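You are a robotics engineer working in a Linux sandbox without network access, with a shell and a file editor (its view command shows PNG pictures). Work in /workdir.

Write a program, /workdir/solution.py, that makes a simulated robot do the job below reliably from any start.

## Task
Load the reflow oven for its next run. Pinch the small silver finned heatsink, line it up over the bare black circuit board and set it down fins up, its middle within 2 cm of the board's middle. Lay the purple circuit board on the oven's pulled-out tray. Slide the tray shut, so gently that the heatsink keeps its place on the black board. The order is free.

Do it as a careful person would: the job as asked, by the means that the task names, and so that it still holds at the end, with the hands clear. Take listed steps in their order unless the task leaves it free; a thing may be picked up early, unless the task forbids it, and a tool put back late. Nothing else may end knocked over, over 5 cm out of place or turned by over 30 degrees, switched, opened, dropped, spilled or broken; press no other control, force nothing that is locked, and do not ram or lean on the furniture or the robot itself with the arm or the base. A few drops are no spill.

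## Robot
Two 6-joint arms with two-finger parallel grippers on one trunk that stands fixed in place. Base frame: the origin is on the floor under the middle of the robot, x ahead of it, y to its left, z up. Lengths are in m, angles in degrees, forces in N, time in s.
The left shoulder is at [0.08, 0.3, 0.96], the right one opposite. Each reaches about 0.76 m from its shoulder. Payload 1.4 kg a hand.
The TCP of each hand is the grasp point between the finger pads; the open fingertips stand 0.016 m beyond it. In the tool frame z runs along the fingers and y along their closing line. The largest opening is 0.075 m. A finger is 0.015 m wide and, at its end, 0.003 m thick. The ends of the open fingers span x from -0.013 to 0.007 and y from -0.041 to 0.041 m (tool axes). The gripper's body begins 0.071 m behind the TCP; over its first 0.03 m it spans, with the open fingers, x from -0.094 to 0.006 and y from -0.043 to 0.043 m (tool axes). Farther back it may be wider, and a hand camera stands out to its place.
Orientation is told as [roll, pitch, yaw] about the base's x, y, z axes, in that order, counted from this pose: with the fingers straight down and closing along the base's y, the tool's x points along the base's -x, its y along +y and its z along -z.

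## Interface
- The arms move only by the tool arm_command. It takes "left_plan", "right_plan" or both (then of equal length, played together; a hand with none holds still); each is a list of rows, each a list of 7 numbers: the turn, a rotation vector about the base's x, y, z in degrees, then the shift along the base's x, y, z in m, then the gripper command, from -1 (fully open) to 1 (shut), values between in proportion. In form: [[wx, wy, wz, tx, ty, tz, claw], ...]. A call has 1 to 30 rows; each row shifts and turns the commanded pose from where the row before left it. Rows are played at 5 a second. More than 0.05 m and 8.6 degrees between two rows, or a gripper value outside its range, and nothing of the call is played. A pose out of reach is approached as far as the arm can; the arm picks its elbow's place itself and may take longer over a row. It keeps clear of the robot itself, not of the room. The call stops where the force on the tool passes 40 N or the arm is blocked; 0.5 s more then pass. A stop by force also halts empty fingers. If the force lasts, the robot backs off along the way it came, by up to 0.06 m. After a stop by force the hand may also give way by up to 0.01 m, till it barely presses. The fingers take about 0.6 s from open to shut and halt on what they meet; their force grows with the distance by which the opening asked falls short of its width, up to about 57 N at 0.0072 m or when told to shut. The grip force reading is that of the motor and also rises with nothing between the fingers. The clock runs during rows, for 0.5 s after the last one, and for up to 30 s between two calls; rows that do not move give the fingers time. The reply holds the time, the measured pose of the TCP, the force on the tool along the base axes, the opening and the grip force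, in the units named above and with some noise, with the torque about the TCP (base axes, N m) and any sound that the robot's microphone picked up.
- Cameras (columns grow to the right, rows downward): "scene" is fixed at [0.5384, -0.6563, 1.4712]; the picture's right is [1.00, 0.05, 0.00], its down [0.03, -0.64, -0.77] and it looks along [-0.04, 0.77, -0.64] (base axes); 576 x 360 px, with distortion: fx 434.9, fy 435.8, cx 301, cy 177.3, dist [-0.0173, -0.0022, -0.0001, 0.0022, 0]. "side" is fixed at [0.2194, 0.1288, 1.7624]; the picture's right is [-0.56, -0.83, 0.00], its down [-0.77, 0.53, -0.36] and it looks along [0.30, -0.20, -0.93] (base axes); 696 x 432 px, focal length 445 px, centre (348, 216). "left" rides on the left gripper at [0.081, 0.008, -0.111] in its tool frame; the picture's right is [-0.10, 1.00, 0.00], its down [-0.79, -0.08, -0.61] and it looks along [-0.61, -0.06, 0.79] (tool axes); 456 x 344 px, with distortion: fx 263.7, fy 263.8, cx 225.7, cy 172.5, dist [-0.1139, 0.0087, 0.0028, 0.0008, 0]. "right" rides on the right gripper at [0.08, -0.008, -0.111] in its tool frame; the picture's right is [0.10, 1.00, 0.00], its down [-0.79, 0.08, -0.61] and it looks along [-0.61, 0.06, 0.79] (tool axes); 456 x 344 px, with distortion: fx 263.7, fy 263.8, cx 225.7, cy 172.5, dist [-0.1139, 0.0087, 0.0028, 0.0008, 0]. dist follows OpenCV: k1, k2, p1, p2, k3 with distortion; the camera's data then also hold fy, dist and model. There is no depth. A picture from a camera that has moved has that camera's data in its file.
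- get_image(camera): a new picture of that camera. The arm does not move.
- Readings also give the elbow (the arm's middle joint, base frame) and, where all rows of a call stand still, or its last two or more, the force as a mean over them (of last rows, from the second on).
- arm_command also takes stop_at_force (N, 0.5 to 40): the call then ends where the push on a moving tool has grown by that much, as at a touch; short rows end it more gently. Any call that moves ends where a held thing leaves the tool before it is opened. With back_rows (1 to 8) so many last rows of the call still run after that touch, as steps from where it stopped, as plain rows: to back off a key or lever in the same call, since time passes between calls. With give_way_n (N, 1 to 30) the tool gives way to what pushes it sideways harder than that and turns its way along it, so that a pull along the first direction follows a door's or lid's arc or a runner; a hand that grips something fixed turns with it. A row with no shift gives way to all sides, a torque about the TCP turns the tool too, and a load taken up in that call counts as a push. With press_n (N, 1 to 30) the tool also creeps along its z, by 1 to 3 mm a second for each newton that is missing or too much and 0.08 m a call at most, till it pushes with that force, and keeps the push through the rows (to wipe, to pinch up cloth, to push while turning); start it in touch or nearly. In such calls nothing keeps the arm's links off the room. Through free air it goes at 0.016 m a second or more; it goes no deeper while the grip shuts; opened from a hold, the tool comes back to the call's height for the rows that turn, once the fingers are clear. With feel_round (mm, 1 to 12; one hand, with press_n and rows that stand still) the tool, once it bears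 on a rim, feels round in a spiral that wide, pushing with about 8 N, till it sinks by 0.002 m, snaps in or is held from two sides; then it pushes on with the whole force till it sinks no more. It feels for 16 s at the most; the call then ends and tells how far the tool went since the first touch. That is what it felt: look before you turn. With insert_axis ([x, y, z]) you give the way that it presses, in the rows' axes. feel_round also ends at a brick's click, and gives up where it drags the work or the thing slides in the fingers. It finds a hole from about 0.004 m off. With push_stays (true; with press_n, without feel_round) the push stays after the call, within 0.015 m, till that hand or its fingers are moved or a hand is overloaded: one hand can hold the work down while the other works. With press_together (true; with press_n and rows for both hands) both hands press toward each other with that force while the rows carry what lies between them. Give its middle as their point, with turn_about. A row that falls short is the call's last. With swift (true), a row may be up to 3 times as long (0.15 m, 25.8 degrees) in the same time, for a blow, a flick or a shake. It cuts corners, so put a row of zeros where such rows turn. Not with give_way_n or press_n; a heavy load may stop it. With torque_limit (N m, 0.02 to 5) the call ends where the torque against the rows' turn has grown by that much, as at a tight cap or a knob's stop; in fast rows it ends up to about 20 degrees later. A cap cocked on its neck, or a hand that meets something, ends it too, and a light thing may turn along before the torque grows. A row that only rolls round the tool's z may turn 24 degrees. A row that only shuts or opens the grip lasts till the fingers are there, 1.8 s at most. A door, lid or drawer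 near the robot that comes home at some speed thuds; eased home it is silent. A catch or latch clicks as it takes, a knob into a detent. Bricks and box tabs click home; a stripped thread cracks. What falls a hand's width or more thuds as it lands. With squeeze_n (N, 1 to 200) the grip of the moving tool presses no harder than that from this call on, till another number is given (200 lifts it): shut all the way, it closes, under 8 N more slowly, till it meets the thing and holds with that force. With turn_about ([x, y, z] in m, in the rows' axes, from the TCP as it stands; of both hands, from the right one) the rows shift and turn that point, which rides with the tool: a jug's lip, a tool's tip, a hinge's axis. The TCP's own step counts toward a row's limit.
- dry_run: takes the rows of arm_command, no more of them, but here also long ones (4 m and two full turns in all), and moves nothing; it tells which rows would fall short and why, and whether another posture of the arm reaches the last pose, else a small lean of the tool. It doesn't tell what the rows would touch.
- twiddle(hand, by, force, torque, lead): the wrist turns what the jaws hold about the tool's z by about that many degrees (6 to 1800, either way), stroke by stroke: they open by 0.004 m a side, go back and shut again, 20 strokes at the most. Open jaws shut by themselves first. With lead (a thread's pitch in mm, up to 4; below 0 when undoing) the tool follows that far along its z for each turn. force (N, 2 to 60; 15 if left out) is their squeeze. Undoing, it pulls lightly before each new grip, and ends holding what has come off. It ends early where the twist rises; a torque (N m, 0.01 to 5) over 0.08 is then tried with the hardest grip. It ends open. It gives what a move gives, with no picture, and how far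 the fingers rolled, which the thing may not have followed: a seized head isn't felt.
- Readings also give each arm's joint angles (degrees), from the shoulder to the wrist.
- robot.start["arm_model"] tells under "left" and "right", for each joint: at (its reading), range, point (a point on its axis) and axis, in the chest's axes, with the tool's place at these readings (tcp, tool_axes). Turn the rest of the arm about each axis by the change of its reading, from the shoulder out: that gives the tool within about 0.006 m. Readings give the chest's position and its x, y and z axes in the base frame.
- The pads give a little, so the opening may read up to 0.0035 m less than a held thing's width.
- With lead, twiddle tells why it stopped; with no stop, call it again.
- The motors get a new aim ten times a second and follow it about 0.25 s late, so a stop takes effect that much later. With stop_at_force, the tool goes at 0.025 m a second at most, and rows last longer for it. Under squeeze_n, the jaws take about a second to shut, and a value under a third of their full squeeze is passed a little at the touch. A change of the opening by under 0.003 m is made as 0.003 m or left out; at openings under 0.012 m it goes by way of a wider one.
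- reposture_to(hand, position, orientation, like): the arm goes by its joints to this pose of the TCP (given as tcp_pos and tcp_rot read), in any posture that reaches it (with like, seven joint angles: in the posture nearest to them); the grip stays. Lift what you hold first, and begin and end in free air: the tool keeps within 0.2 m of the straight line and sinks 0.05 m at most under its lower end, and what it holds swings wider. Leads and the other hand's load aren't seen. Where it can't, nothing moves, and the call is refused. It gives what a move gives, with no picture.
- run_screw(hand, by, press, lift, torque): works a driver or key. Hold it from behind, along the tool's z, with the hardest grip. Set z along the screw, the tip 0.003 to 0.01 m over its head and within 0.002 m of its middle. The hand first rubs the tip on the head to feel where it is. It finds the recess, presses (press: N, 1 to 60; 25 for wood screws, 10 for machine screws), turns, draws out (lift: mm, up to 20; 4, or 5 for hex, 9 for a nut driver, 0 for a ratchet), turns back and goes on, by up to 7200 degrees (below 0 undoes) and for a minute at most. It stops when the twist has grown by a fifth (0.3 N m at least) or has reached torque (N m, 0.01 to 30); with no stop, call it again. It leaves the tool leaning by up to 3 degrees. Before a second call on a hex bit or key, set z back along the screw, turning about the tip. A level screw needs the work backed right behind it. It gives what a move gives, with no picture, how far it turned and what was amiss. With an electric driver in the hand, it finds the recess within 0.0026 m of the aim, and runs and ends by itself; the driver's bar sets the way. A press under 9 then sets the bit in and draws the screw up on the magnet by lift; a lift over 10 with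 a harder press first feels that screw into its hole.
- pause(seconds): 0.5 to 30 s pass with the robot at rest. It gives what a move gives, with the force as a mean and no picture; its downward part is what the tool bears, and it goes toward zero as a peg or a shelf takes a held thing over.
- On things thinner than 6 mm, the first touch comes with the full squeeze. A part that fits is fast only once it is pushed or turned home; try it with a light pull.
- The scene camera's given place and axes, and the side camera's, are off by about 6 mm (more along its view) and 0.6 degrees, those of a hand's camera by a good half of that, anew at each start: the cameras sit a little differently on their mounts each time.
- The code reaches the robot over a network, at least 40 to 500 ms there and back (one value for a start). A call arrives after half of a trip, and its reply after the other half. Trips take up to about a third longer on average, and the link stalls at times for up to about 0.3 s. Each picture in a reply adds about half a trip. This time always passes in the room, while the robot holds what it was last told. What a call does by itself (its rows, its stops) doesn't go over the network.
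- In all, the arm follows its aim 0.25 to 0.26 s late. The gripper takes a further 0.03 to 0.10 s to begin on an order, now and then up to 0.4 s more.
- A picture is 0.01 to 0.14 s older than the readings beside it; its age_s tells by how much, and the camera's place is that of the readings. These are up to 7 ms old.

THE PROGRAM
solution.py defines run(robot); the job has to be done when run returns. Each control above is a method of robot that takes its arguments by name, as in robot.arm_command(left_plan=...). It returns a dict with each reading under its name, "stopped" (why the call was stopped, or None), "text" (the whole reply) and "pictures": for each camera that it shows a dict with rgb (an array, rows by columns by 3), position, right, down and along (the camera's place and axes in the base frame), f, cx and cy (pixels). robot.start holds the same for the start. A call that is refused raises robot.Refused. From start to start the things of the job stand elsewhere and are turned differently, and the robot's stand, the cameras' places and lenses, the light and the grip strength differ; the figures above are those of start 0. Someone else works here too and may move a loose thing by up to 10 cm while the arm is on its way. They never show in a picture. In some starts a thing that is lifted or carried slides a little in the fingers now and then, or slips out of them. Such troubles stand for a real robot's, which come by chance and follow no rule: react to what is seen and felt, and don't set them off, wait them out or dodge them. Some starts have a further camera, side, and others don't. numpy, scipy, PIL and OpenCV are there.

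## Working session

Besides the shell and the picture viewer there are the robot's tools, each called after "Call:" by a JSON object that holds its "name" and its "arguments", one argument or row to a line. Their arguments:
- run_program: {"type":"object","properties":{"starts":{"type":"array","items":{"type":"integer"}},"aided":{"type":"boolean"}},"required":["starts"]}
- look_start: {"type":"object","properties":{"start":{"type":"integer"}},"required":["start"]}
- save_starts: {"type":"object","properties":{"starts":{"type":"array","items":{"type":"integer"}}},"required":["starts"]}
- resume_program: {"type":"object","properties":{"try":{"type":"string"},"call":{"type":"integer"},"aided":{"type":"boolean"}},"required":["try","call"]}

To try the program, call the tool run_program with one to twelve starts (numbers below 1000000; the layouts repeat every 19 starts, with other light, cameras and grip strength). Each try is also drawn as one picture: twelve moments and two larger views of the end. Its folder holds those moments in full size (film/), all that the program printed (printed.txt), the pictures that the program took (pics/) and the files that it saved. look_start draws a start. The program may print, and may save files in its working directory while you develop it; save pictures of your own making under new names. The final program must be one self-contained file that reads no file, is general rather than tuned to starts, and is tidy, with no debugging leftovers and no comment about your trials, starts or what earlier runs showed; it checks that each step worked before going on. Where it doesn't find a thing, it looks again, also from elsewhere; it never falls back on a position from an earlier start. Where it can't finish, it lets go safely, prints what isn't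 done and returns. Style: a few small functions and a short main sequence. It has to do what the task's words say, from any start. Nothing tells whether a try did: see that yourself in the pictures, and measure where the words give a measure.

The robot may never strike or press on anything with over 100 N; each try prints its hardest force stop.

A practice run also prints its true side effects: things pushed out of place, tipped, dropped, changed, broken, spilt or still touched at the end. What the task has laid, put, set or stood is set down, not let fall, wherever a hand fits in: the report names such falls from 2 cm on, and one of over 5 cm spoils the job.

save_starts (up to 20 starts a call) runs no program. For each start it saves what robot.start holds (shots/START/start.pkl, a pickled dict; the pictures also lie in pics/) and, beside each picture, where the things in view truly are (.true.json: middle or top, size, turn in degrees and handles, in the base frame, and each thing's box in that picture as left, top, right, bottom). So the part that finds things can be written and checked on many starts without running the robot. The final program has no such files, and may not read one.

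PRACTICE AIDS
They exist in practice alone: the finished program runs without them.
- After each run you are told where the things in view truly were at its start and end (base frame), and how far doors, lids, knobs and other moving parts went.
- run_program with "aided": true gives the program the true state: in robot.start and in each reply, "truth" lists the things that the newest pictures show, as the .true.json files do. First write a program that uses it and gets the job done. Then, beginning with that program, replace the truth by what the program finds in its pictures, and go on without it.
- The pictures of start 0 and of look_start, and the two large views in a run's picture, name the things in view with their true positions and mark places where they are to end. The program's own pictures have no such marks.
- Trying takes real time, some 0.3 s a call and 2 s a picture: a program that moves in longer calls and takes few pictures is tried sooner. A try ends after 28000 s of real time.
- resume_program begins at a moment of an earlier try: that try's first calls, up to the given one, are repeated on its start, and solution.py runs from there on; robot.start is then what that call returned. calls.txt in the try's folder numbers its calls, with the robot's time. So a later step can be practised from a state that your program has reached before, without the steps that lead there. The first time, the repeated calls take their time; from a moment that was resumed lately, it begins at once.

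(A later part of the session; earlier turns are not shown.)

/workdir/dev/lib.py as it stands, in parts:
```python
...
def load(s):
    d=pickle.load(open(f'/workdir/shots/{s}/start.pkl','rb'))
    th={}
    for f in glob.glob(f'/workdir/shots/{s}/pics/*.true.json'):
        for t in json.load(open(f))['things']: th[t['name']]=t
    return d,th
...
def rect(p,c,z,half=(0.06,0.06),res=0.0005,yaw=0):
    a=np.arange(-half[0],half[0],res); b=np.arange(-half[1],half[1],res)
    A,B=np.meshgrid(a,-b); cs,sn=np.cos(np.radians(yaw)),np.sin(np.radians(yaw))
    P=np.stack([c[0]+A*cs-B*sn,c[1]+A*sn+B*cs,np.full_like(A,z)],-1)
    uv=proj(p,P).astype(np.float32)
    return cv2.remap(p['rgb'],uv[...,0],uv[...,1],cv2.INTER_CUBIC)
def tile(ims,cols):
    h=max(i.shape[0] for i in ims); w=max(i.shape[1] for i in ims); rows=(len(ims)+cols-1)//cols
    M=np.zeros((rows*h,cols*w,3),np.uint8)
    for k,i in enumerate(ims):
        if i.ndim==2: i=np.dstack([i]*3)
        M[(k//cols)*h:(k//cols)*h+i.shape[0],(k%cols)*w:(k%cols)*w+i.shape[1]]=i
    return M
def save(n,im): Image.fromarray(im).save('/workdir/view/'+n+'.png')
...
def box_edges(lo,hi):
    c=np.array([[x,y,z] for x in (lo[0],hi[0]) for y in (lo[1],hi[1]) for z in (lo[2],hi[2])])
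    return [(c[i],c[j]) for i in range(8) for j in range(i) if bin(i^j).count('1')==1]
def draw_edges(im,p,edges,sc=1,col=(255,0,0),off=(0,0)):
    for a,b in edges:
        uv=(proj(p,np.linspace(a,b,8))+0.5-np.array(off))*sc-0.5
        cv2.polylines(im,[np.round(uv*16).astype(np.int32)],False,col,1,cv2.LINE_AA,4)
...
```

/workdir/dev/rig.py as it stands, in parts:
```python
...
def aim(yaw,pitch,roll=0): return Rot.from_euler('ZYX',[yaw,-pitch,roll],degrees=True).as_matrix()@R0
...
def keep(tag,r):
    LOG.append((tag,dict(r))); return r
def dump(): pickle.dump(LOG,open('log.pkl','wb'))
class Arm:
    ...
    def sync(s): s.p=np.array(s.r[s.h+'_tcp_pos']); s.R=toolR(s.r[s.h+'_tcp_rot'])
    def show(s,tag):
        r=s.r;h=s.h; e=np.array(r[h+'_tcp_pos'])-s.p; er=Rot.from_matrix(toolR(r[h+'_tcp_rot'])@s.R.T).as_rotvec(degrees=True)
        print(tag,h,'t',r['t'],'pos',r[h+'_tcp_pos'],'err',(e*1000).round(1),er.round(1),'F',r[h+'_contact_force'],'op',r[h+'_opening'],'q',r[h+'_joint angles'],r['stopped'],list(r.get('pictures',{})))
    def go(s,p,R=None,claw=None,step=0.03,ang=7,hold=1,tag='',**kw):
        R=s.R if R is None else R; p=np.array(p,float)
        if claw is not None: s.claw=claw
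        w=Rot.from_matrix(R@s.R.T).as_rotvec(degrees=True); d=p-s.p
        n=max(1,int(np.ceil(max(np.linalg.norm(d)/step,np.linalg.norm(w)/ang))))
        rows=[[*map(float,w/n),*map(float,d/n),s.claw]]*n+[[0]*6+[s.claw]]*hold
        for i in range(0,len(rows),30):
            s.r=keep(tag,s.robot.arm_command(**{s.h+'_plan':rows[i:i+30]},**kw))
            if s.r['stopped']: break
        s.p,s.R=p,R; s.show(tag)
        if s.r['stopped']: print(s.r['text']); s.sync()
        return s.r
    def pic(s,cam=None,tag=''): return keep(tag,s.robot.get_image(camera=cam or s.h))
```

View /workdir/view/a.png

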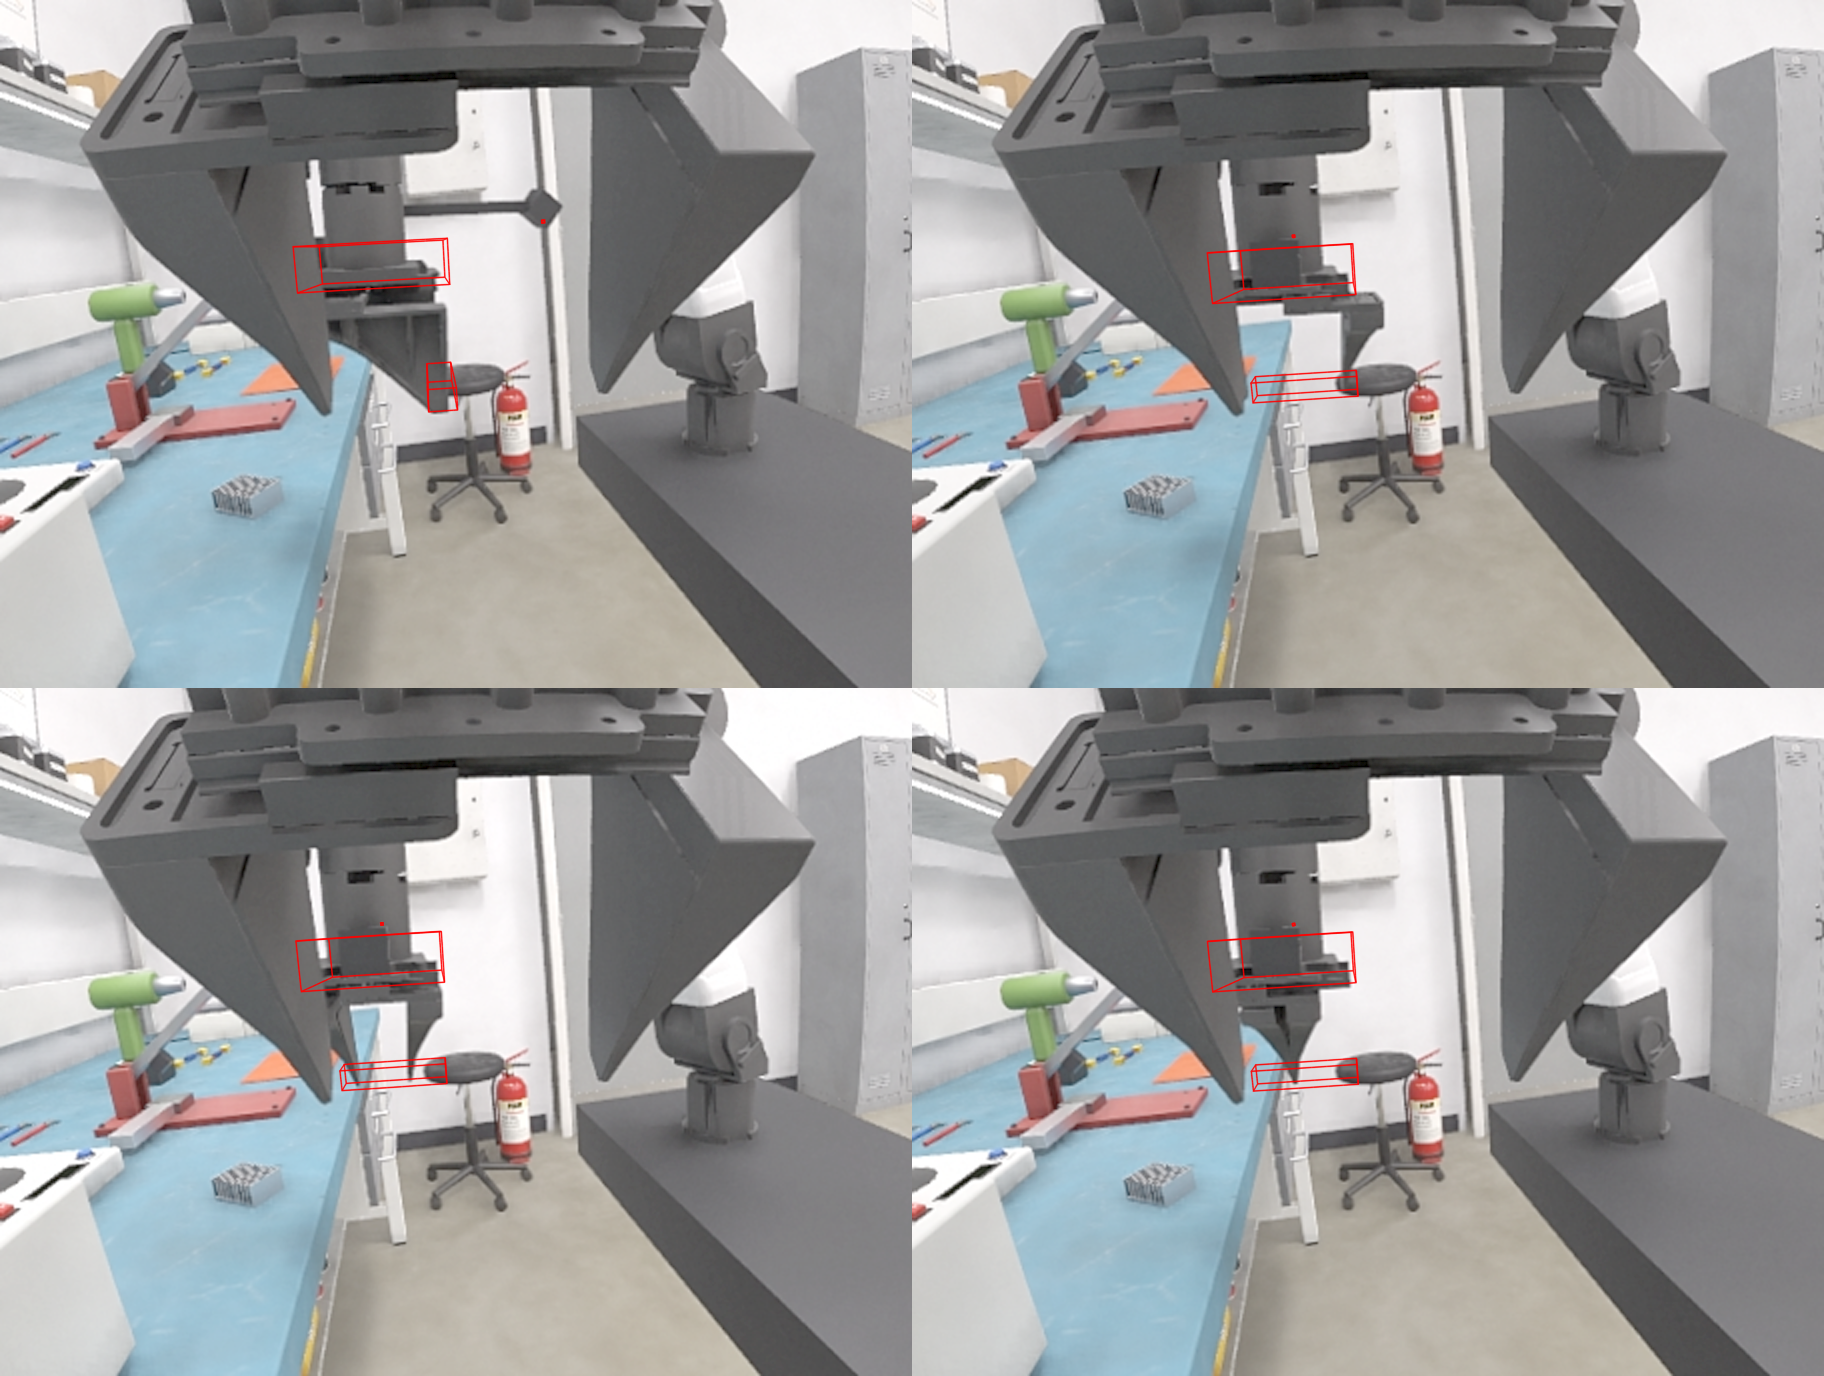

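```bash
cd /workdir/dev; python3 - <<'EOF'
from lib import *
L=pickle.load(open('../runs/002_start13/log.pkl','rb'))
for tag,r in L:
    if tag=='sideview': print(r['text'][:400]); print(r['taken']); print(r['truth'] if isinstance(r['truth'],str) else str(r['truth'])[:500]); print({k:v for k,v in r['pictures']['left'].items() if k!='rgb'})
EOF
python3 - <<'EOF'
import re
s=open('/workdir/dev/rig.py').read()
s=s.replace("""        if s.r['stopped']: print(s.r['text']); s.sync()""","""        far=[k for k in s.r if 'out of reach' in k]
        if far: print('   FAR',s.r[far[0]])
        if s.r['stopped'] or far: s.sync()""")
s=s.replace("""'q',r[h+'_joint angles'],r['stopped'],list(r.get('pictures',{})))""","""r[h+'_grasp_force'],(r['stopped'] or '')[:90])""")
s+='''
def things(r):
    t=r['truth']; t=t['things'] if isinstance(t,dict) else t
    return {x['name']:x for x in t}
def view_pose(target,yaw,pitch,dist,up=14):
    R=aim(yaw,pitch); a=np.radians(37.7-up); d=R@np.array([-np.sin(a),0,np.cos(a)])
    return np.array(target)-d*dist-R@np.array([.08,0,-.111]),R
'''
open('/workdir/dev/rig.py','w').write(s)
EOF
cat > e2.py <<'EOF'
def run(robot):
    keep('start',robot.start); T=things(robot.start)
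    hs,bb,pb=[np.array(T[n]['centre']) for n in('heatsink','bare bus board','lighting board')]
    L,Rr=Arm(robot,'left'),Arm(robot,'right')
    L.go(L.p+[0,0,.1],tag='up'); Rr.go(Rr.p+[0,0,.1],tag='up')
    for yaw,pitch,dist in((0,5,.27),(0,20,.27),(30,10,.25),(-30,10,.25),(0,0,.2),(0,35,.24),(40,45,.24)):
        Rr.go(*view_pose(hs,yaw,pitch,dist),tag='v'); Rr.pic(tag='hs')
    Rr.go([.42,-.28,1.06],aim(10,20),tag='v')
    for yaw,pitch,dist in((20,20,.38),(20,15,.33),(50,25,.33),(70,35,.30)):
        Rr.go(*view_pose(bb,yaw,pitch,dist),tag='v'); Rr.pic(tag='bb')
    Rr.go([.42,-.28,1.06],aim(10,20),tag='v')
    for yaw,pitch,dist in((0,5,.27),(-30,20,.29),(30,10,.25),(0,10,.2),(0,20,.2)):
        L.go(*view_pose(pb,yaw,pitch,dist),tag='v'); L.pic(tag='pb')
    L.go(pb+[0,0,.06],aim(0,25),claw=1,tag='over')
    a=np.radians(T['lighting board']['yaw']); ex=np.array([np.cos(a),np.sin(a),0]); ey=np.array([-np.sin(a),np.cos(a),0])
    for u,v in((0,0),(0,.024),(0,-.024),(.03,0),(-.03,0),(0,.05)):
        q=pb+u*ex+v*ey-L.R[:,2]*[.016,.016,0]
        L.go([q[0],q[1],.892],tag='over'); L.go([q[0],q[1],.852],step=.002,stop_at_force=4,tag=f'touch {u} {v}'); L.pic(tag='touch')
        L.go([q[0],q[1],.892],tag='up')
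    dump()
EOF
cat rig.py e2.py > ../solution.py
```

```text
taken

[{'name': 'heatsink', 'centre': [0.513, -0.324, 0.861], 'size': [0.05, 0.04, 0.022], 'yaw': -30.0, 'tilt': 0, 'foot_top_z': [0.85, 0.872]}, {'name': 'bare bus board', 'centre': [0.677, 0.024, 0.887], 'size': [0.09, 0.06, 0.002], 'yaw': -117.0, 'tilt': 0, 'foot_top_z': [0.886, 0.888]}, {'name': 'lighting board', 'centre': [0.604, 0.242, 0.857], 'size': [0.09, 0.06, 0.014], 'yaw': -59.0, 'tilt': 0, 'foot_top_z': [0.85, 0.864]}, {'name': 'reflow oven tray', 'top': [0.64, 0.05, 0.886], 'size': [0.24
{'position': array([0.3357, 0.1411, 1.0704]), 'right': array([ 0.9966, -0.0595,  0.0569]), 'down': array([-0.0669, -0.1815,  0.9811]), 'along': array([-0.048 , -0.9815, -0.1849]), 'f': 263.7, 'cx': 225.7, 'cy': 172.5, 'fy': 263.8, 'dist': array([-0.1139,  0.0087,  0.0028,  0.0008,  0.    ]), 'model': 'radial', 'age_s': 0.027}
```

Call:
{"name": "run_program", "arguments": {
  "starts": [12],
  "aided": true
}}

```text
start 12: the program ran to its end; ended at 70 s after 61 calls; force stops 0; side effects: none; picture: runs/003_start12/film.png
truly, at the start (base frame, m): heatsink middle [0.458, -0.236, 0.861], turned -23.0 degrees; bare bus board middle [0.636, -0.014, 0.887], turned 101.0 degrees; lighting board middle [0.57, 0.345, 0.857], turned -48.0 degrees; reflow oven tray top [0.59, 0.1, 0.886], turned -90.0 degrees; reflow oven drawer middle [0.545, 0.1, 0.899], slid to 0.2 (shut 0.0, open 0.2); inspection microscope save button middle [0.655, -0.34, 0.883], slid to -0.0 (shut 0.0, open 0.003); inspection microscope  switch middle [0.665, -0.212, 0.885], turned to -7.0 degrees (shut -7.0, open 7.0); crimper lever middle [0.553, -0.55, 1.033], turned to -38.0 degrees (shut -38.0, open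 2.0); stencil printer lid middle [0.603, 0.52, 0.884], turned to -0.0 degrees (shut 0.0, open 100.0); inspection microscope middle [0.75, -0.28, 1.015], turned -90.0 degrees; microscope head middle [0.762, -0.28, 1.072], slid to 0.0 (shut 0.0, open 0.03); reflow oven power switch middle [0.684, -0.02, 1.022], turned to -7.0 degrees (shut -7.0, open 7.0); stencil squeegee middle [0.619, 0.59, 0.913], slid to 0.0 (shut 0.0, open 0.14)
truly, at the end (base frame, m): heatsink middle [0.458, -0.236, 0.861], turned -23.0 degrees; bare bus board middle [0.636, -0.014, 0.887], turned 101.0 degrees; lighting board middle [0.57, 0.345, 0.857], turned -48.0 degrees; reflow oven tray top [0.59, 0.1, 0.886], turned -90.0 degrees; reflow oven drawer middle [0.545, 0.1, 0.899], slid to 0.2 (shut 0.0, open 0.2); stencil printer lid middle [0.603, 0.52, 0.884], turned to -0.0 degrees (shut 0.0, open 100.0); inspection microscope save button middle [0.655, -0.34, 0.883], slid to -0.0 (shut 0.0, open 0.003); crimper lever middle [0.553, -0.55, 1.033], turned to -38.0 degrees (shut -38.0, open 2.0); inspection microscope  switch middle [0.665, -0.212, 0.885], turned to -7.0 degrees (shut -7.0, open 7.0); microscope head middle [0.762, -0.28, 1.072], slid to 0.0 (shut 0.0, open 0.03); reflow oven start button middle [0.686, 0.05, 1.022], slid to -0.0 (shut 0.0, open 0.003); reflow oven power switch middle [0.684, -0.02, 1.022], turned to -7.0 degrees (shut -7.0, open 7.0); reflow oven middle [0.84, 0.1, 0.955], turned -90.0 degrees; inspection microscope middle [0.75, -0.28, 1.015], turned -90.0 degrees; microscope focus dial middle [0.85, -0.308, 0.99], turned to 0.1 degrees (shut 0.0, open 180.0)
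truly, parts that move: reflow oven drawer slides from 0 (shut) to 200 (open) mm: 200 at the start, 200 to 200 on the way, 200 at the end; inspection microscope save button slides from 0 (shut) to 3 (open) mm: -0 at the start, -0 to -0 on the way, -0 at the end; inspection microscope  switch turns from -7 (shut) to 7 (open) degrees: -7 at the start, -7 to -7 on the way, -7 at the end; crimper lever turns from -38 (shut) to 2 (open) degrees: -38 at the start, -38 to -38 on the way, -38 at the end; stencil printer lid turns from 0 (shut) to 100 (open) degrees: -0 at the start, -0 to -0 on the way, -0 at the end; microscope head slides from 0 (shut) to 30 (open) mm: 0 at the start, 0 to 0 on the way, 0 at the end; reflow oven power switch turns from -7 (shut) to 7 (open) degrees: -7 at the start, -7 to -7 on the way, -7 at the end; stencil squeegee slides from 0 (shut) to 140 (open) mm: 0 at the start, 0 to 0 on the way, 0 at the end
8744] err [-16.8  -2.6  22.4] [0.4 4.9 0.1] F [3.4, 0.3, 0.4] op 0.0 38.6 stopped in row 3 (left hand): the force on the tool changed by as much as was asked; the c
up left t 48.4 pos [0.5655, 0.3445, 0.8988] err [ 2.3 -0.5  6.8] [ 0.1 -1.8 -0.2] F [-8.7, -0.5, -1.8] op 0.0 38.3 
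over left t 49.5 pos [0.5855, 0.3592, 0.9003] err [ 3.2 -1.8  8.3] [ 0.4 -2.   0. ] F [-8.6, -1.8, -1.8] op 0.0 38.1 
touch 0 0.024 left t 51.2 pos [0.5835, 0.359, 0.8962] err [ 1.2 -2.  44.2] [ 0.3 -1.4  0. ] F [-5.8, -0.9, -2.7] op 0.0 38.3 stopped in row 5 (left hand): the force on the tool changed by as much as was asked; the c
up left t 52.8 pos [0.5846, 0.3614, 0.8983] err [2.3 0.4 6.3] [-0.1 -0.3 -0.2] F [0.4, 0.1, 0.1] op 0.0 38.1 
over left t 54.1 pos [0.5469, 0.3307, 0.8891] err [ 0.6  1.9 -2.9] [-0.6  0.8 -0.7] F [6.8, -0.4, 1.4] op 0.0 38.5 
touch 0 -0.024 left t 55.4 pos [0.5459, 0.3304, 0.8852] err [-0.4  1.6 33.2] [-0.6  0.9 -0.6] F [-4.9, 0.7, -1.3] op 0.0 38.4 stopped in row 3 (left hand): the force on the tool changed by as much as was asked; the c
up left t 56.9 pos [0.5477, 0.3297, 0.8904] err [ 1.4  0.9 -1.6] [ 0.2 -0.3  0.4] F [5.1, 1.5, 0.7] op 0.0 38.3 
over left t 58.3 pos [0.5863, 0.3235, 0.8997] err [1.9 0.8 7.7] [ 0.2 -1.4  0.2] F [-10.0, -0.7, -1.5] op 0.0 38.3 
touch 0.03 0 left t 60.1 pos [0.5861, 0.3237, 0.8983] err [ 1.7  1.  46.3] [ 0.2 -0.9  0.2] F [-8.0, 0.2, -1.7] op 0.0 38.6 stopped in row 5 (left hand): the force on the tool changed by as much as was asked; the c
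up left t 61.6 pos [0.5834, 0.3231, 0.886] err [-1.   0.4 -6. ] [-0.1  0.7 -0. ] F [8.0, 0.7, -0.3] op 0.0 38.7 
over left t 63.1 pos [0.5441, 0.3656, 0.887] err [ 0.  -1.7 -5. ] [0.2 1.  0.4] F [0.8, 0.1, 0.2] op 0.0 38.1 
touch -0.03 0 left t 64.3 pos [0.5433, 0.3654, 0.884] err [-0.8 -1.9 32. ] [0.2 1.  0.4] F [5.2, 0.7, 0.1] op 0.0 38.4 stopped in row 2 (left hand): the force on the tool changed by as much as was asked; the c
up left t 65.8 pos [0.543, 0.3663, 0.8859] err [-1.1 -1.  -6.1] [ 0.   0.1 -0.4] F [-1.7, -1.5, -2.7] op 0.0 38.5 
over left t 67.2 pos [0.6019, 0.3784, 0.8946] err [0.3 0.1 2.6] [ 0.2 -0.9 -0.2] F [-11.9, -2.4, -2.7] op 0.0 38.4 
touch 0 0.05 left t 68.4 pos [0.6033, 0.3783, 0.8993] err [ 1.7 -0.  47.3] [ 0.3 -1.3 -0.2] F [-7.2, -1.3, -2.1] op 0.0 38.4 stopped in row 2 (left hand): the force on the tool changed by as much as was asked; the c
up left t 69.9 pos [0.5988, 0.3777, 0.8792] err [ -2.8  -0.6 -12.8] [-0.3  1.7 -0. ] F [11.4, 1.7, 0.9] op 0.0 38.0
```

```bash
cd /workdir/dev; head -26 ../runs/003_start12/printed.txt | cut -c1-170; python3 -c "
from lib import *
L=pickle.load(open('../runs/003_start12/log.pkl','rb'))
ims=[]
for tag,r in L:
    if tag in('hs','bb','pb') and r.get('pictures'):
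        p=list(r['pictures'].values())[0]; im=p['rgb'].copy()
        for t in r['truth']:
            if t['name'] in('heatsink','bare bus board','lighting board'):
                c=np.array(t['centre']); s=np.array(t['size'])/2; Q=Rot.from_euler('z',t['yaw'],degrees=True).as_matrix()
                if (c-p['position'])@p['along']>.1: draw_edges(im,p,[(c+Q@a,c+Q@b) for a,b in box_edges(-s,s)])
        ims.append(im[::-1,::-1]); last=r
print(last['truth'][:3])
save('a',tile(ims,4))
"
```

```text
up left t 1.7 pos [0.3059, 0.2995, 0.9811] err [-0.7 -0.3 -3.6] [ 0.   0.7 -0.1] F [-0.1, 0.1, -2.0] op 0.0749 0.0 
up right t 3.4 pos [0.3976, -0.3037, 0.9799] err [-0.7 -0.7 -4.6] [0.  0.6 0. ] F [-0.4, 0.3, -1.9] op 0.0749 0.0 
v right t 5.0 pos [0.4186, -0.237, 0.9959] err [ 0.9 -1.   1.7] [ 0.5 -0.5  0. ] F [1.5, -0.7, 1.0] op 0.0749 0.0 
v right t 6.9 pos [0.3859, -0.2363, 0.9778] err [ 1.3 -0.3 -1.5] [ 0.3  0.6 -0.1] F [4.1, -0.1, 2.0] op 0.0749 0.0 
v right t 9.2 pos [0.422, -0.2564, 0.9752] err [-0.8 -0.1  1.6] [-0.1 -0.5 -0.3] F [-4.7, -0.5, -2.2] op 0.0749 0.0 
v right t 12.3 pos [0.4231, -0.2165, 0.9748] err [ 0.3 -0.8  1.2] [ 0.4 -0.6  0. ] F [-3.5, -1.1, -1.8] op 0.0749 0.2 
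v right t 14.6 pos [0.4569, -0.2361, 0.9347] err [-0.7 -0.1  1.6] [-0.2 -0.8 -0.3] F [-6.2, -0.6, -2.7] op 0.0749 0.1 
v right t 16.9 pos [0.3825, -0.2373, 0.9386] err [ 0.4 -1.3 -2. ] [ 0.2  0.5 -0. ] F [5.0, -0.3, 1.1] op 0.0749 0.1 
v right t 19.5 pos [0.3886, -0.2929, 0.9244] err [-1.6  0.  -1.9] [ 0.1  0.  -0.2] F [-3.6, 2.1, -0.8] op 0.0749 0.1 
v right t 22.2 pos [0.4178, -0.281, 1.0605] err [-2.2 -1.   0.5] [ 0.3 -0.5 -0.1] F [-5.3, -0.3, -4.4] op 0.0749 0.1 
v right t 24.4 pos [0.4728, -0.1614, 1.0775] err [-22.8 -96.3  -7.3] [ 1.8 -3.3 -4.7] F [1.8, -0.6, 0.7] op 0.0749 0.0 
   FAR row 5 (row 5: joint 4 at its end (1 is at the shoulder); short by 0.02 m and 1.0 degrees)
v right t 25.7 pos [0.4727, -0.1587, 1.0764] err [ -69.  -110.4   18.4] [ 3.2 -8.  -4.7] F [-0.1, -0.8, -1.0] op 0.0749 0.0 
   FAR row 1 (row 1: joint 4 at its end (1 is at the shoulder); short by 0.023 m and 2.0 degrees)
v right t 27.2 pos [0.4911, -0.1506, 1.067] err [-62.3 -38.2  29. ] [ -0.4  -0.1 -28.3] F [-9.7, -2.9, -8.8] op 0.0749 0.1 
   FAR row 2 (row 2: joint 4 at its end (1 is at the shoulder); short by 0.021 m and 7.0 degrees)
v right t 29.3 pos [0.5469, -0.1362, 1.0322] err [-45.6  -2.7  34.4] [ -4.6   0.8 -21.5] F [-2.7, 0.3, -0.6] op 0.0749 0.1 
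   FAR row 5 (row 5: joint 4 at its end (1 is at the shoulder); short by 0.01 m and 4.0 degrees)
v right t 32.0 pos [0.4078, -0.2843, 1.0487] err [-12.2  -4.3 -11.3] [2.2 4.4 0.4] F [3.8, -0.3, 2.6] op 0.0749 0.0 
v left t 34.0 pos [0.4631, 0.3308, 0.9907] err [-66.6 -14.2   0.5] [0.3 0.4 0.1] F [-8.8, -1.1, -3.3] op 0.0749 0.1 
   FAR row 6 (row 6: joint 4 at its end (1 is at the shoulder); short by 0.01 m and 0.0 degrees)
v left t 36.3 pos [0.4951, 0.3895, 0.9822] err [ 0.6  0.9 -7.5] [ 0.4  1.5 -0. ] F [2.6, 0.4, 1.6] op 0.0749 0.1 
v left t 39.2 pos [0.541, 0.3381, 0.9716] err [ 6.2 13.4  2. ] [  0.2  -4.6 -10.5] F [5.8, 0.5, 0.8] op 0.0749 0.1 
   FAR row 8 (row 8: joint 4 at its end (1 is at the shoulder); short by 0.005 m and 3.0 degrees)
v left t 40.9 pos [0.546, 0.3421, 0.9575] err [-11.1  -2.9  29.5] [-0.1 -3.8 13.6] F [3.8, 0.5, -1.0] op 0.0749 0.0 
   FAR row 2 (row 2: joint 4 at its end (1 is at the shoulder); short by 0.016 m and 7.0 degrees)
[{'name': 'heatsink', 'centre': [0.458, -0.236, 0.861], 'size': [0.05, 0.04, 0.022], 'yaw': -23.0, 'tilt': 0, 'foot_top_z': [0.85, 0.872]}, {'name': 'bare bus board', 'centre': [0.636, -0.014, 0.887], 'size': [0.09, 0.06, 0.002], 'yaw': 101.0, 'tilt': 0, 'foot_top_z': [0.886, 0.888]}, {'name': 'lighting board', 'centre': [0.57, 0.345, 0.857], 'size': [0.09, 0.06, 0.014], 'yaw': -48.0, 'tilt': 0, 'foot_top_z': [0.85, 0.864]}]
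```

View /workdir/view/a.png

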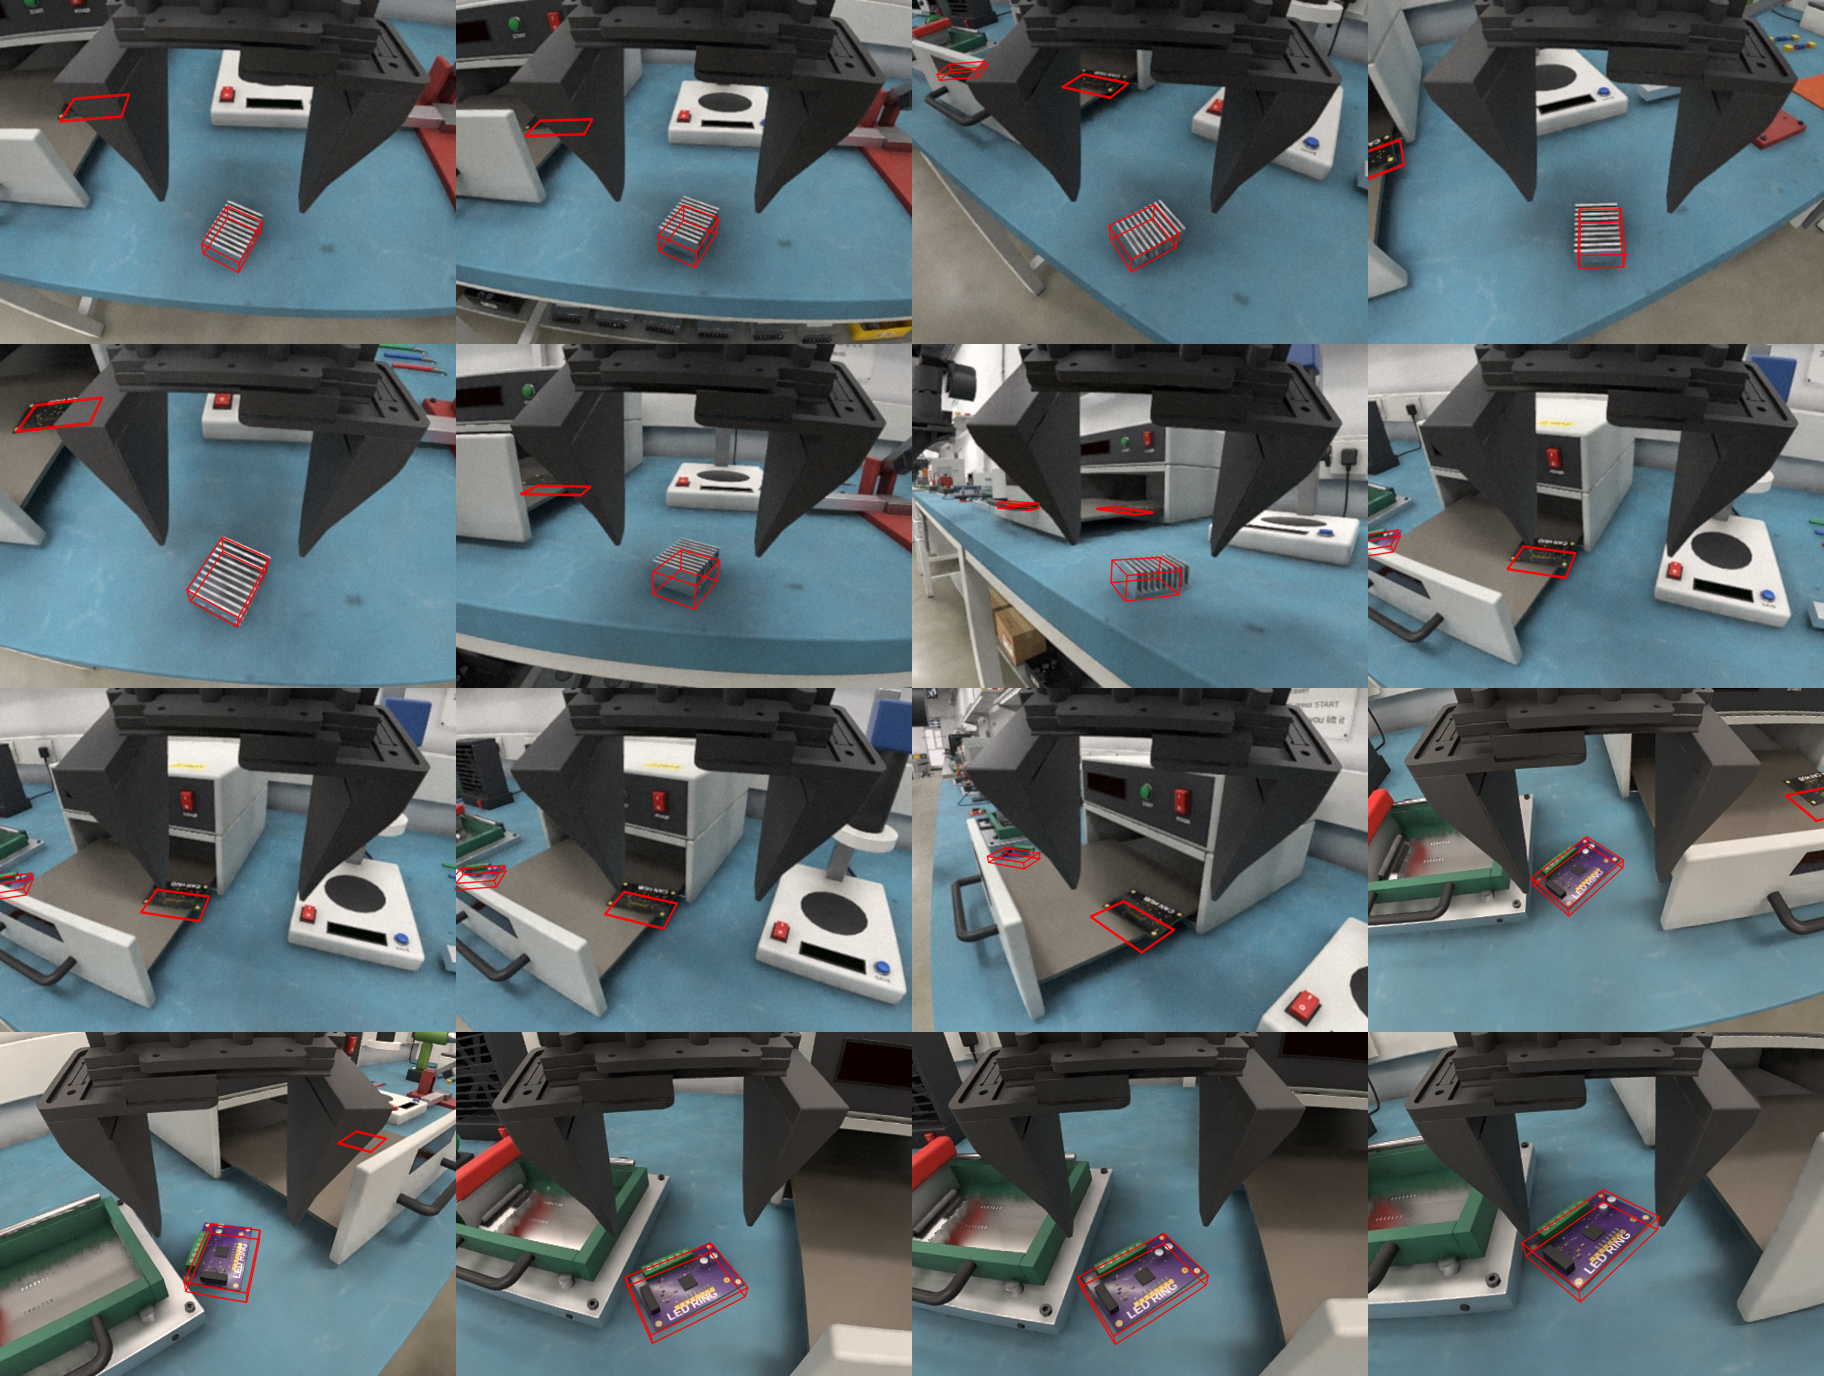

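```bash
cd /workdir/dev; sed -n 27,31p ../runs/003_start12/printed.txt | cut -c1-170; cat > e3.py <<'EOF'
def press(A,f,n=8,tag='press'):
    A.r=keep(tag,A.robot.arm_command(**{A.h+'_plan':[[0]*6+[A.claw]]*n},press_n=f,insert_axis=[0,0,-1])); A.show(tag); 
    print('    ',[l for l in A.r['text'].split('\n') if not l.startswith(('left_','right_','t:','chest','left j'))])
    A.sync()
def run(robot):
    keep('start',robot.start); T=things(robot.start)
    hs,bb,pb=[np.array(T[n]['centre']) for n in('heatsink','bare bus board','lighting board')]
    L,Rr=Arm(robot,'left'),Arm(robot,'right')
    Rr.go([.45,-.3,.97],aim(0,25),tag='v')
    Rr.go([.62,-.13,.95],aim(30,45),tag='v')
    z=[]
    for dz in [-.002]*9+[.002]*12+[-.002]*10:
        r=keep('st',robot.arm_command(right_plan=[[0,0,0,0,0,dz,-1]])); Rr.p=Rr.p+[0,0,dz]; Rr.r=r
        z.append((round(Rr.p[2]*1000),*((np.array(r['right_tcp_pos'])-Rr.p)*1000).round(1).tolist(),r['right_contact_force'][2]))
    print(z)
    Rr.go([.62,-.13,.89],tag='v'); press(Rr,3,12); Rr.pic(tag='onbench'); Rr.go(Rr.p,tag='still'); Rr.go(Rr.p+[0,0,.05],tag='up')
    L.go([.4,.3,.96],aim(0,20),tag='up')
    L.go(pb+[0,0,.06],aim(0,25),claw=1,tag='over')
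    a=np.radians(T['lighting board']['yaw']); ex=np.array([np.cos(a),np.sin(a),0]); ey=np.array([-np.sin(a),np.cos(a),0])
    for u,v in((0,-.01),(0,.022),(0,-.022),(0,-.05)):
        q=pb+u*ex+v*ey-L.R[:,2]*[.016,.016,0]
        L.go([q[0],q[1],.892],tag='over'); press(L,3,12,tag=f'touch {u} {v}'); L.pic(tag='touch')
        L.go([q[0],q[1],.9],tag='up')
    dump()
EOF
cat rig.py e3.py > ../solution.py
```

```text
v left t 42.9 pos [0.5295, 0.3432, 0.9156] err [-15.5  -1.8  -9. ] [0.8 4.6 0. ] F [11.2, 1.6, 1.6] op 0.0749 0.0 
over left t 44.4 pos [0.5563, 0.3426, 0.916] err [-13.7  -2.4  -1. ] [0.6 3.3 0. ] F [6.9, 1.0, 2.8] op 0.0 38.8 
over left t 45.5 pos [0.5461, 0.3424, 0.8782] err [-17.1  -2.6 -13.8] [0.4 5.  0.1] F [7.7, 0.5, -0.8] op 0.0 38.1 
touch 0 0 left t 46.8 pos [0.5464, 0.3424, 0.8744] err [-16.8  -2.6  22.4] [0.4 4.9 0.1] F [3.4, 0.3, 0.4] op 0.0 38.6 stopped in row 3 (left hand): the force on the tool
up left t 48.4 pos [0.5655, 0.3445, 0.8988] err [ 2.3 -0.5  6.8] [ 0.1 -1.8 -0.2] F [-8.7, -0.5, -1.8] op 0.0 38.3 
```

Call:
{"name": "run_program", "arguments": {
  "starts": [12],
  "aided": true
}}

```text
start 12: the program ran to its end; ended at 69 s after 56 calls; force stops 0; side effects: none; picture: runs/004_start12/film.png
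truly, at the start (base frame, m): heatsink middle [0.458, -0.236, 0.861], turned -23.0 degrees; bare bus board middle [0.636, -0.014, 0.887], turned 101.0 degrees; lighting board middle [0.57, 0.345, 0.857], turned -48.0 degrees; reflow oven tray top [0.59, 0.1, 0.886], turned -90.0 degrees; reflow oven drawer middle [0.545, 0.1, 0.899], slid to 0.2 (shut 0.0, open 0.2); inspection microscope save button middle [0.655, -0.34, 0.883], slid to -0.0 (shut 0.0, open 0.003); inspection microscope  switch middle [0.665, -0.212, 0.885], turned to -7.0 degrees (shut -7.0, open 7.0); crimper lever middle [0.553, -0.55, 1.033], turned to -38.0 degrees (shut -38.0, open 2.0); stencil printer lid middle [0.603, 0.52, 0.884], turned to -0.0 degrees (shut 0.0, open 100.0); inspection microscope middle [0.75, -0.28, 1.015], turned -90.0 degrees; microscope head middle [0.762, -0.28, 1.072], slid to 0.0 (shut 0.0, open 0.03); reflow oven power switch middle [0.684, -0.02, 1.022], turned to -7.0 degrees (shut -7.0, open 7.0); stencil squeegee middle [0.619, 0.59, 0.913], slid to 0.0 (shut 0.0, open 0.14)
truly, at the end (base frame, m): heatsink middle [0.458, -0.236, 0.861], turned -23.0 degrees; bare bus board middle [0.636, -0.014, 0.887], turned 101.0 degrees; lighting board middle [0.57, 0.345, 0.857], turned -48.0 degrees; reflow oven tray top [0.59, 0.1, 0.886], turned -90.0 degrees; reflow oven drawer middle [0.545, 0.1, 0.899], slid to 0.2 (shut 0.0, open 0.2); inspection microscope  switch middle [0.665, -0.212, 0.885], turned to -7.0 degrees (shut -7.0, open 7.0); reflow oven power switch middle [0.684, -0.02, 1.022], turned to -7.0 degrees (shut -7.0, open 7.0); inspection microscope save button middle [0.655, -0.34, 0.884], slid to -0.0 (shut 0.0, open 0.003); inspection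 microscope middle [0.75, -0.28, 1.015], turned -90.0 degrees; stencil printer lid middle [0.603, 0.52, 0.884], turned to -0.0 degrees (shut 0.0, open 100.0); reflow oven start button middle [0.686, 0.05, 1.022], slid to -0.0 (shut 0.0, open 0.003); microscope head middle [0.762, -0.28, 1.072], slid to 0.0 (shut 0.0, open 0.03); stencil squeegee middle [0.619, 0.59, 0.913], slid to 0.0 (shut 0.0, open 0.14); microscope focus dial middle [0.85, -0.308, 0.99], turned to 0.2 degrees (shut 0.0, open 180.0); reflow oven middle [0.84, 0.1, 0.955], turned -90.0 degrees; inspection microscope cord middle [1.005, -0.327, 0.879]
truly, parts that move: reflow oven drawer slides from 0 (shut) to 200 (open) mm: 200 at the start, 200 to 200 on the way, 200 at the end; inspection microscope save button slides from 0 (shut) to 3 (open) mm: -0 at the start, -0 to -0 on the way, -0 at the end; inspection microscope  switch turns from -7 (shut) to 7 (open) degrees: -7 at the start, -7 to -7 on the way, -7 at the end; crimper lever turns from -38 (shut) to 2 (open) degrees: -38 at the start, -38 to -38 on the way, -38 at the end; stencil printer lid turns from 0 (shut) to 100 (open) degrees: -0 at the start, -0 to -0 on the way, -0 at the end; microscope head slides from 0 (shut) to 30 (open) mm: 0 at the start, 0 to 0 on the way, 0 at the end; reflow oven power switch turns from -7 (shut) to 7 (open) degrees: -7 at the start, -7 to -7 on the way, -7 at the end; stencil squeegee slides from 0 (shut) to 140 (open) mm: 0 at the start, 0 to 0 on the way, 0 at the end
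952, 0.8, -1.9, 5.0, -0.2), (950, 0.5, -1.8, 5.9, 1.7), (948, 0.6, -1.8, 6.6, 1.1), (946, 0.7, -1.8, 5.7, 2.0), (944, 0.5, -1.6, 6.1, 2.0), (942, 0.5, -1.7, 5.8, 1.5), (940, 0.4, -2.0, 5.0, 1.6), (938, 1.1, -1.6, 7.5, 2.0), (936, 1.3, -1.7, 8.1, 2.3)]
v right t 35.3 pos [0.6218, -0.1316, 0.8974] err [ 1.8 -1.6  7.4] [-0.1 -0.6 -0.4] F [2.1, 0.7, 1.7] op 0.0749 0.0 
press right t 38.5 pos [0.6256, -0.1299, 0.879] err [  5.6   0.1 -11. ] [ 0.4 -1.8 -0.2] F [-0.6, 0.1, 3.0] op 0.0749 0.1 
     ["right joints allow a turn about the tool's z of: [130.0, -110.0]"]
still right t 40.0 pos [0.6256, -0.1299, 0.879] err [0. 0. 0.] [0. 0. 0.] F [-0.9, -0.4, 3.4] op 0.0749 0.0 
up right t 41.3 pos [0.6187, -0.1318, 0.8957] err [ -6.9  -1.9 -33.3] [-0.9  3.2  0.1] F [1.1, 0.2, -2.2] op 0.0749 0.1 
up left t 43.1 pos [0.3974, 0.3, 0.9554] err [-2.6  0.  -4.6] [ 0.3  1.  -0.2] F [-0.4, 0.2, -1.6] op 0.0749 0.1 
over left t 45.4 pos [0.5707, 0.343, 0.9205] err [ 0.7 -2.   3.5] [ 0.2 -0.4  0.3] F [-8.0, -1.0, -1.3] op 0.0 38.2 
over left t 46.6 pos [0.5556, 0.3389, 0.8834] err [-0.2  0.6 -8.6] [-0.   1.4  0.2] F [6.8, 1.3, -0.2] op 0.0 38.6 
touch 0 -0.01 left t 49.7 pos [0.5564, 0.3382, 0.872] err [  0.6  -0.1 -20. ] [0.1 0.6 0.1] F [7.0, 1.5, 5.0] op 0.0 38.8 
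     []
up left t 51.3 pos [0.5523, 0.3382, 0.8833] err [ -3.5  -0.1 -16.7] [-0.1  1.1 -0. ] F [0.4, 0.0, -3.6] op 0.0 38.6 
over left t 52.6 pos [0.5797, 0.3576, 0.8896] err [-0.  -2.1 -2.4] [ 0.3 -0.8  0.2] F [-3.9, -0.5, -2.4] op 0.0 37.7 
touch 0 0.022 left t 55.8 pos [0.5821, 0.3579, 0.8828] err [ 2.4 -1.8 -9.2] [ 0.4 -1.3  0.2] F [4.7, -0.6, 6.2] op 0.0 38.0 
     []
up left t 57.3 pos [0.577, 0.3592, 0.8829] err [ -2.7  -0.5 -17.1] [-0.2  1.1  0. ] F [-1.8, 0.1, -0.8] op 0.0 38.2 
over left t 58.6 pos [0.544, 0.3311, 0.8734] err [ -2.7   1.  -18.6] [-0.5  1.4 -0.4] F [5.8, 0.1, 1.3] op 0.0 37.6 
touch 0 -0.022 left t 61.8 pos [0.5435, 0.3309, 0.8714] err [ -3.2   0.8 -20.6] [-0.5  0.9 -0.4] F [4.7, 0.0, 4.9] op 0.0 38.1 
     []
up left t 63.3 pos [0.5434, 0.3309, 0.8851] err [ -3.3   0.8 -14.9] [ 0.   0.7 -0. ] F [-1.6, 0.2, -1.1] op 0.0 38.9 
over left t 64.5 pos [0.5265, 0.3121, 0.8791] err [  0.4   0.5 -12.9] [-0.3  0.6 -0.1] F [5.6, 0.4, 0.9] op 0.0 38.4 
touch 0 -0.05 left t 67.6 pos [0.5272, 0.3117, 0.8699] err [  1.1   0.1 -22.1] [-0.3 -0.2 -0. ] F [4.7, -0.1, 4.6] op 0.0 38.3 
     []
up left t 69.3 pos [0.5224, 0.3116, 0.8813] err [ -3.7   0.  -18.7] [-0.   1.4  0. ] F [0.3, 1.1, -2.5] op 0.0 38.8
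```

```bash
cd /workdir/dev; head -3 ../runs/004_start12/printed.txt | cut -c1-1200; python3 -c "
from lib import *
L=pickle.load(open('../runs/004_start12/log.pkl','rb'))
ims=[]
for tag,r in L:
    if tag in('touch',) and r.get('pictures'):
        p=list(r['pictures'].values())[0]; im=p['rgb'][::-1,::-1][100:300,100:360]
        ims.append(cv2.resize(im,None,fx=2,fy=2,interpolation=cv2.INTER_CUBIC))
L=pickle.load(open('../runs/003_start12/log.pkl','rb'))
P=[r['pictures']['left'] for tag,r in L if tag=='pb' and r.get('pictures')]
for p in (P[2],P[4]): ims.append(rect(p,[.57,.345],.852,(.065,.05),.00025,-48))
save('a',tile(ims,3))
"
```

```text
v right t 1.7 pos [0.4499, -0.3021, 0.9682] err [-0.1 -2.1 -1.8] [-0.3  0.6 -0.1] F [2.4, -0.6, 0.6] op 0.0749 0.1 
v right t 4.4 pos [0.6195, -0.1328, 0.9546] err [-0.5 -2.8  4.6] [ 0.  -0.5 -0.4] F [-7.8, -1.7, -2.0] op 0.0749 0.0 
[(948, -0.4, -2.6, 6.6, 1.3), (946, 0.7, -2.3, 9.1, 1.3), (944, 0.9, -2.3, 10.3, 1.4), (942, 0.9, -2.4, 9.9, 2.0), (940, 1.2, -2.3, 10.5, 2.5), (938, 1.0, -2.3, 10.9, 2.7), (936, 0.9, -2.1, 8.2, 2.6), (934, 1.0, -2.5, 9.8, 1.0), (932, 1.4, -2.3, 9.8, 2.7), (934, 1.0, -2.4, 6.1, 0.3), (936, 1.0, -2.6, 4.5, -1.3), (938, 0.4, -2.5, 2.1, -1.5), (940, 0.7, -2.2, 2.8, -2.6), (942, 0.3, -2.2, 2.1, -1.6), (944, 0.9, -1.7, 3.3, 0.6), (946, -0.2, -1.9, 0.8, -1.6), (948, 0.4, -2.2, 1.6, -1.8), (950, 0.3, -2.2, 2.0, -1.9), (952, 0.2, -2.3, 0.1, -1.2), (954, -0.1, -2.3, -0.1, -2.3), (956, 0.3, -1.9, 1.7, -2.7), (954, 0.5, -1.9, 3.9, 1.4), (952, 0.8, -1.9, 5.0, -0.2), (950, 0.5, -1.8, 5.9, 1.7), (948, 0.6, -1.8, 6.6, 1.1), (946, 0.7, -1.8, 5.7, 2.0), (944, 0.5, -1.6, 6.1, 2.0), (942, 0.5, -1.7, 5.8, 1.5), (940, 0.4, -2.0, 5.0, 1.6), (938, 1.1, -1.6, 7.5, 2.0), (936, 1.3, -1.7, 8.1, 2.3)]
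```

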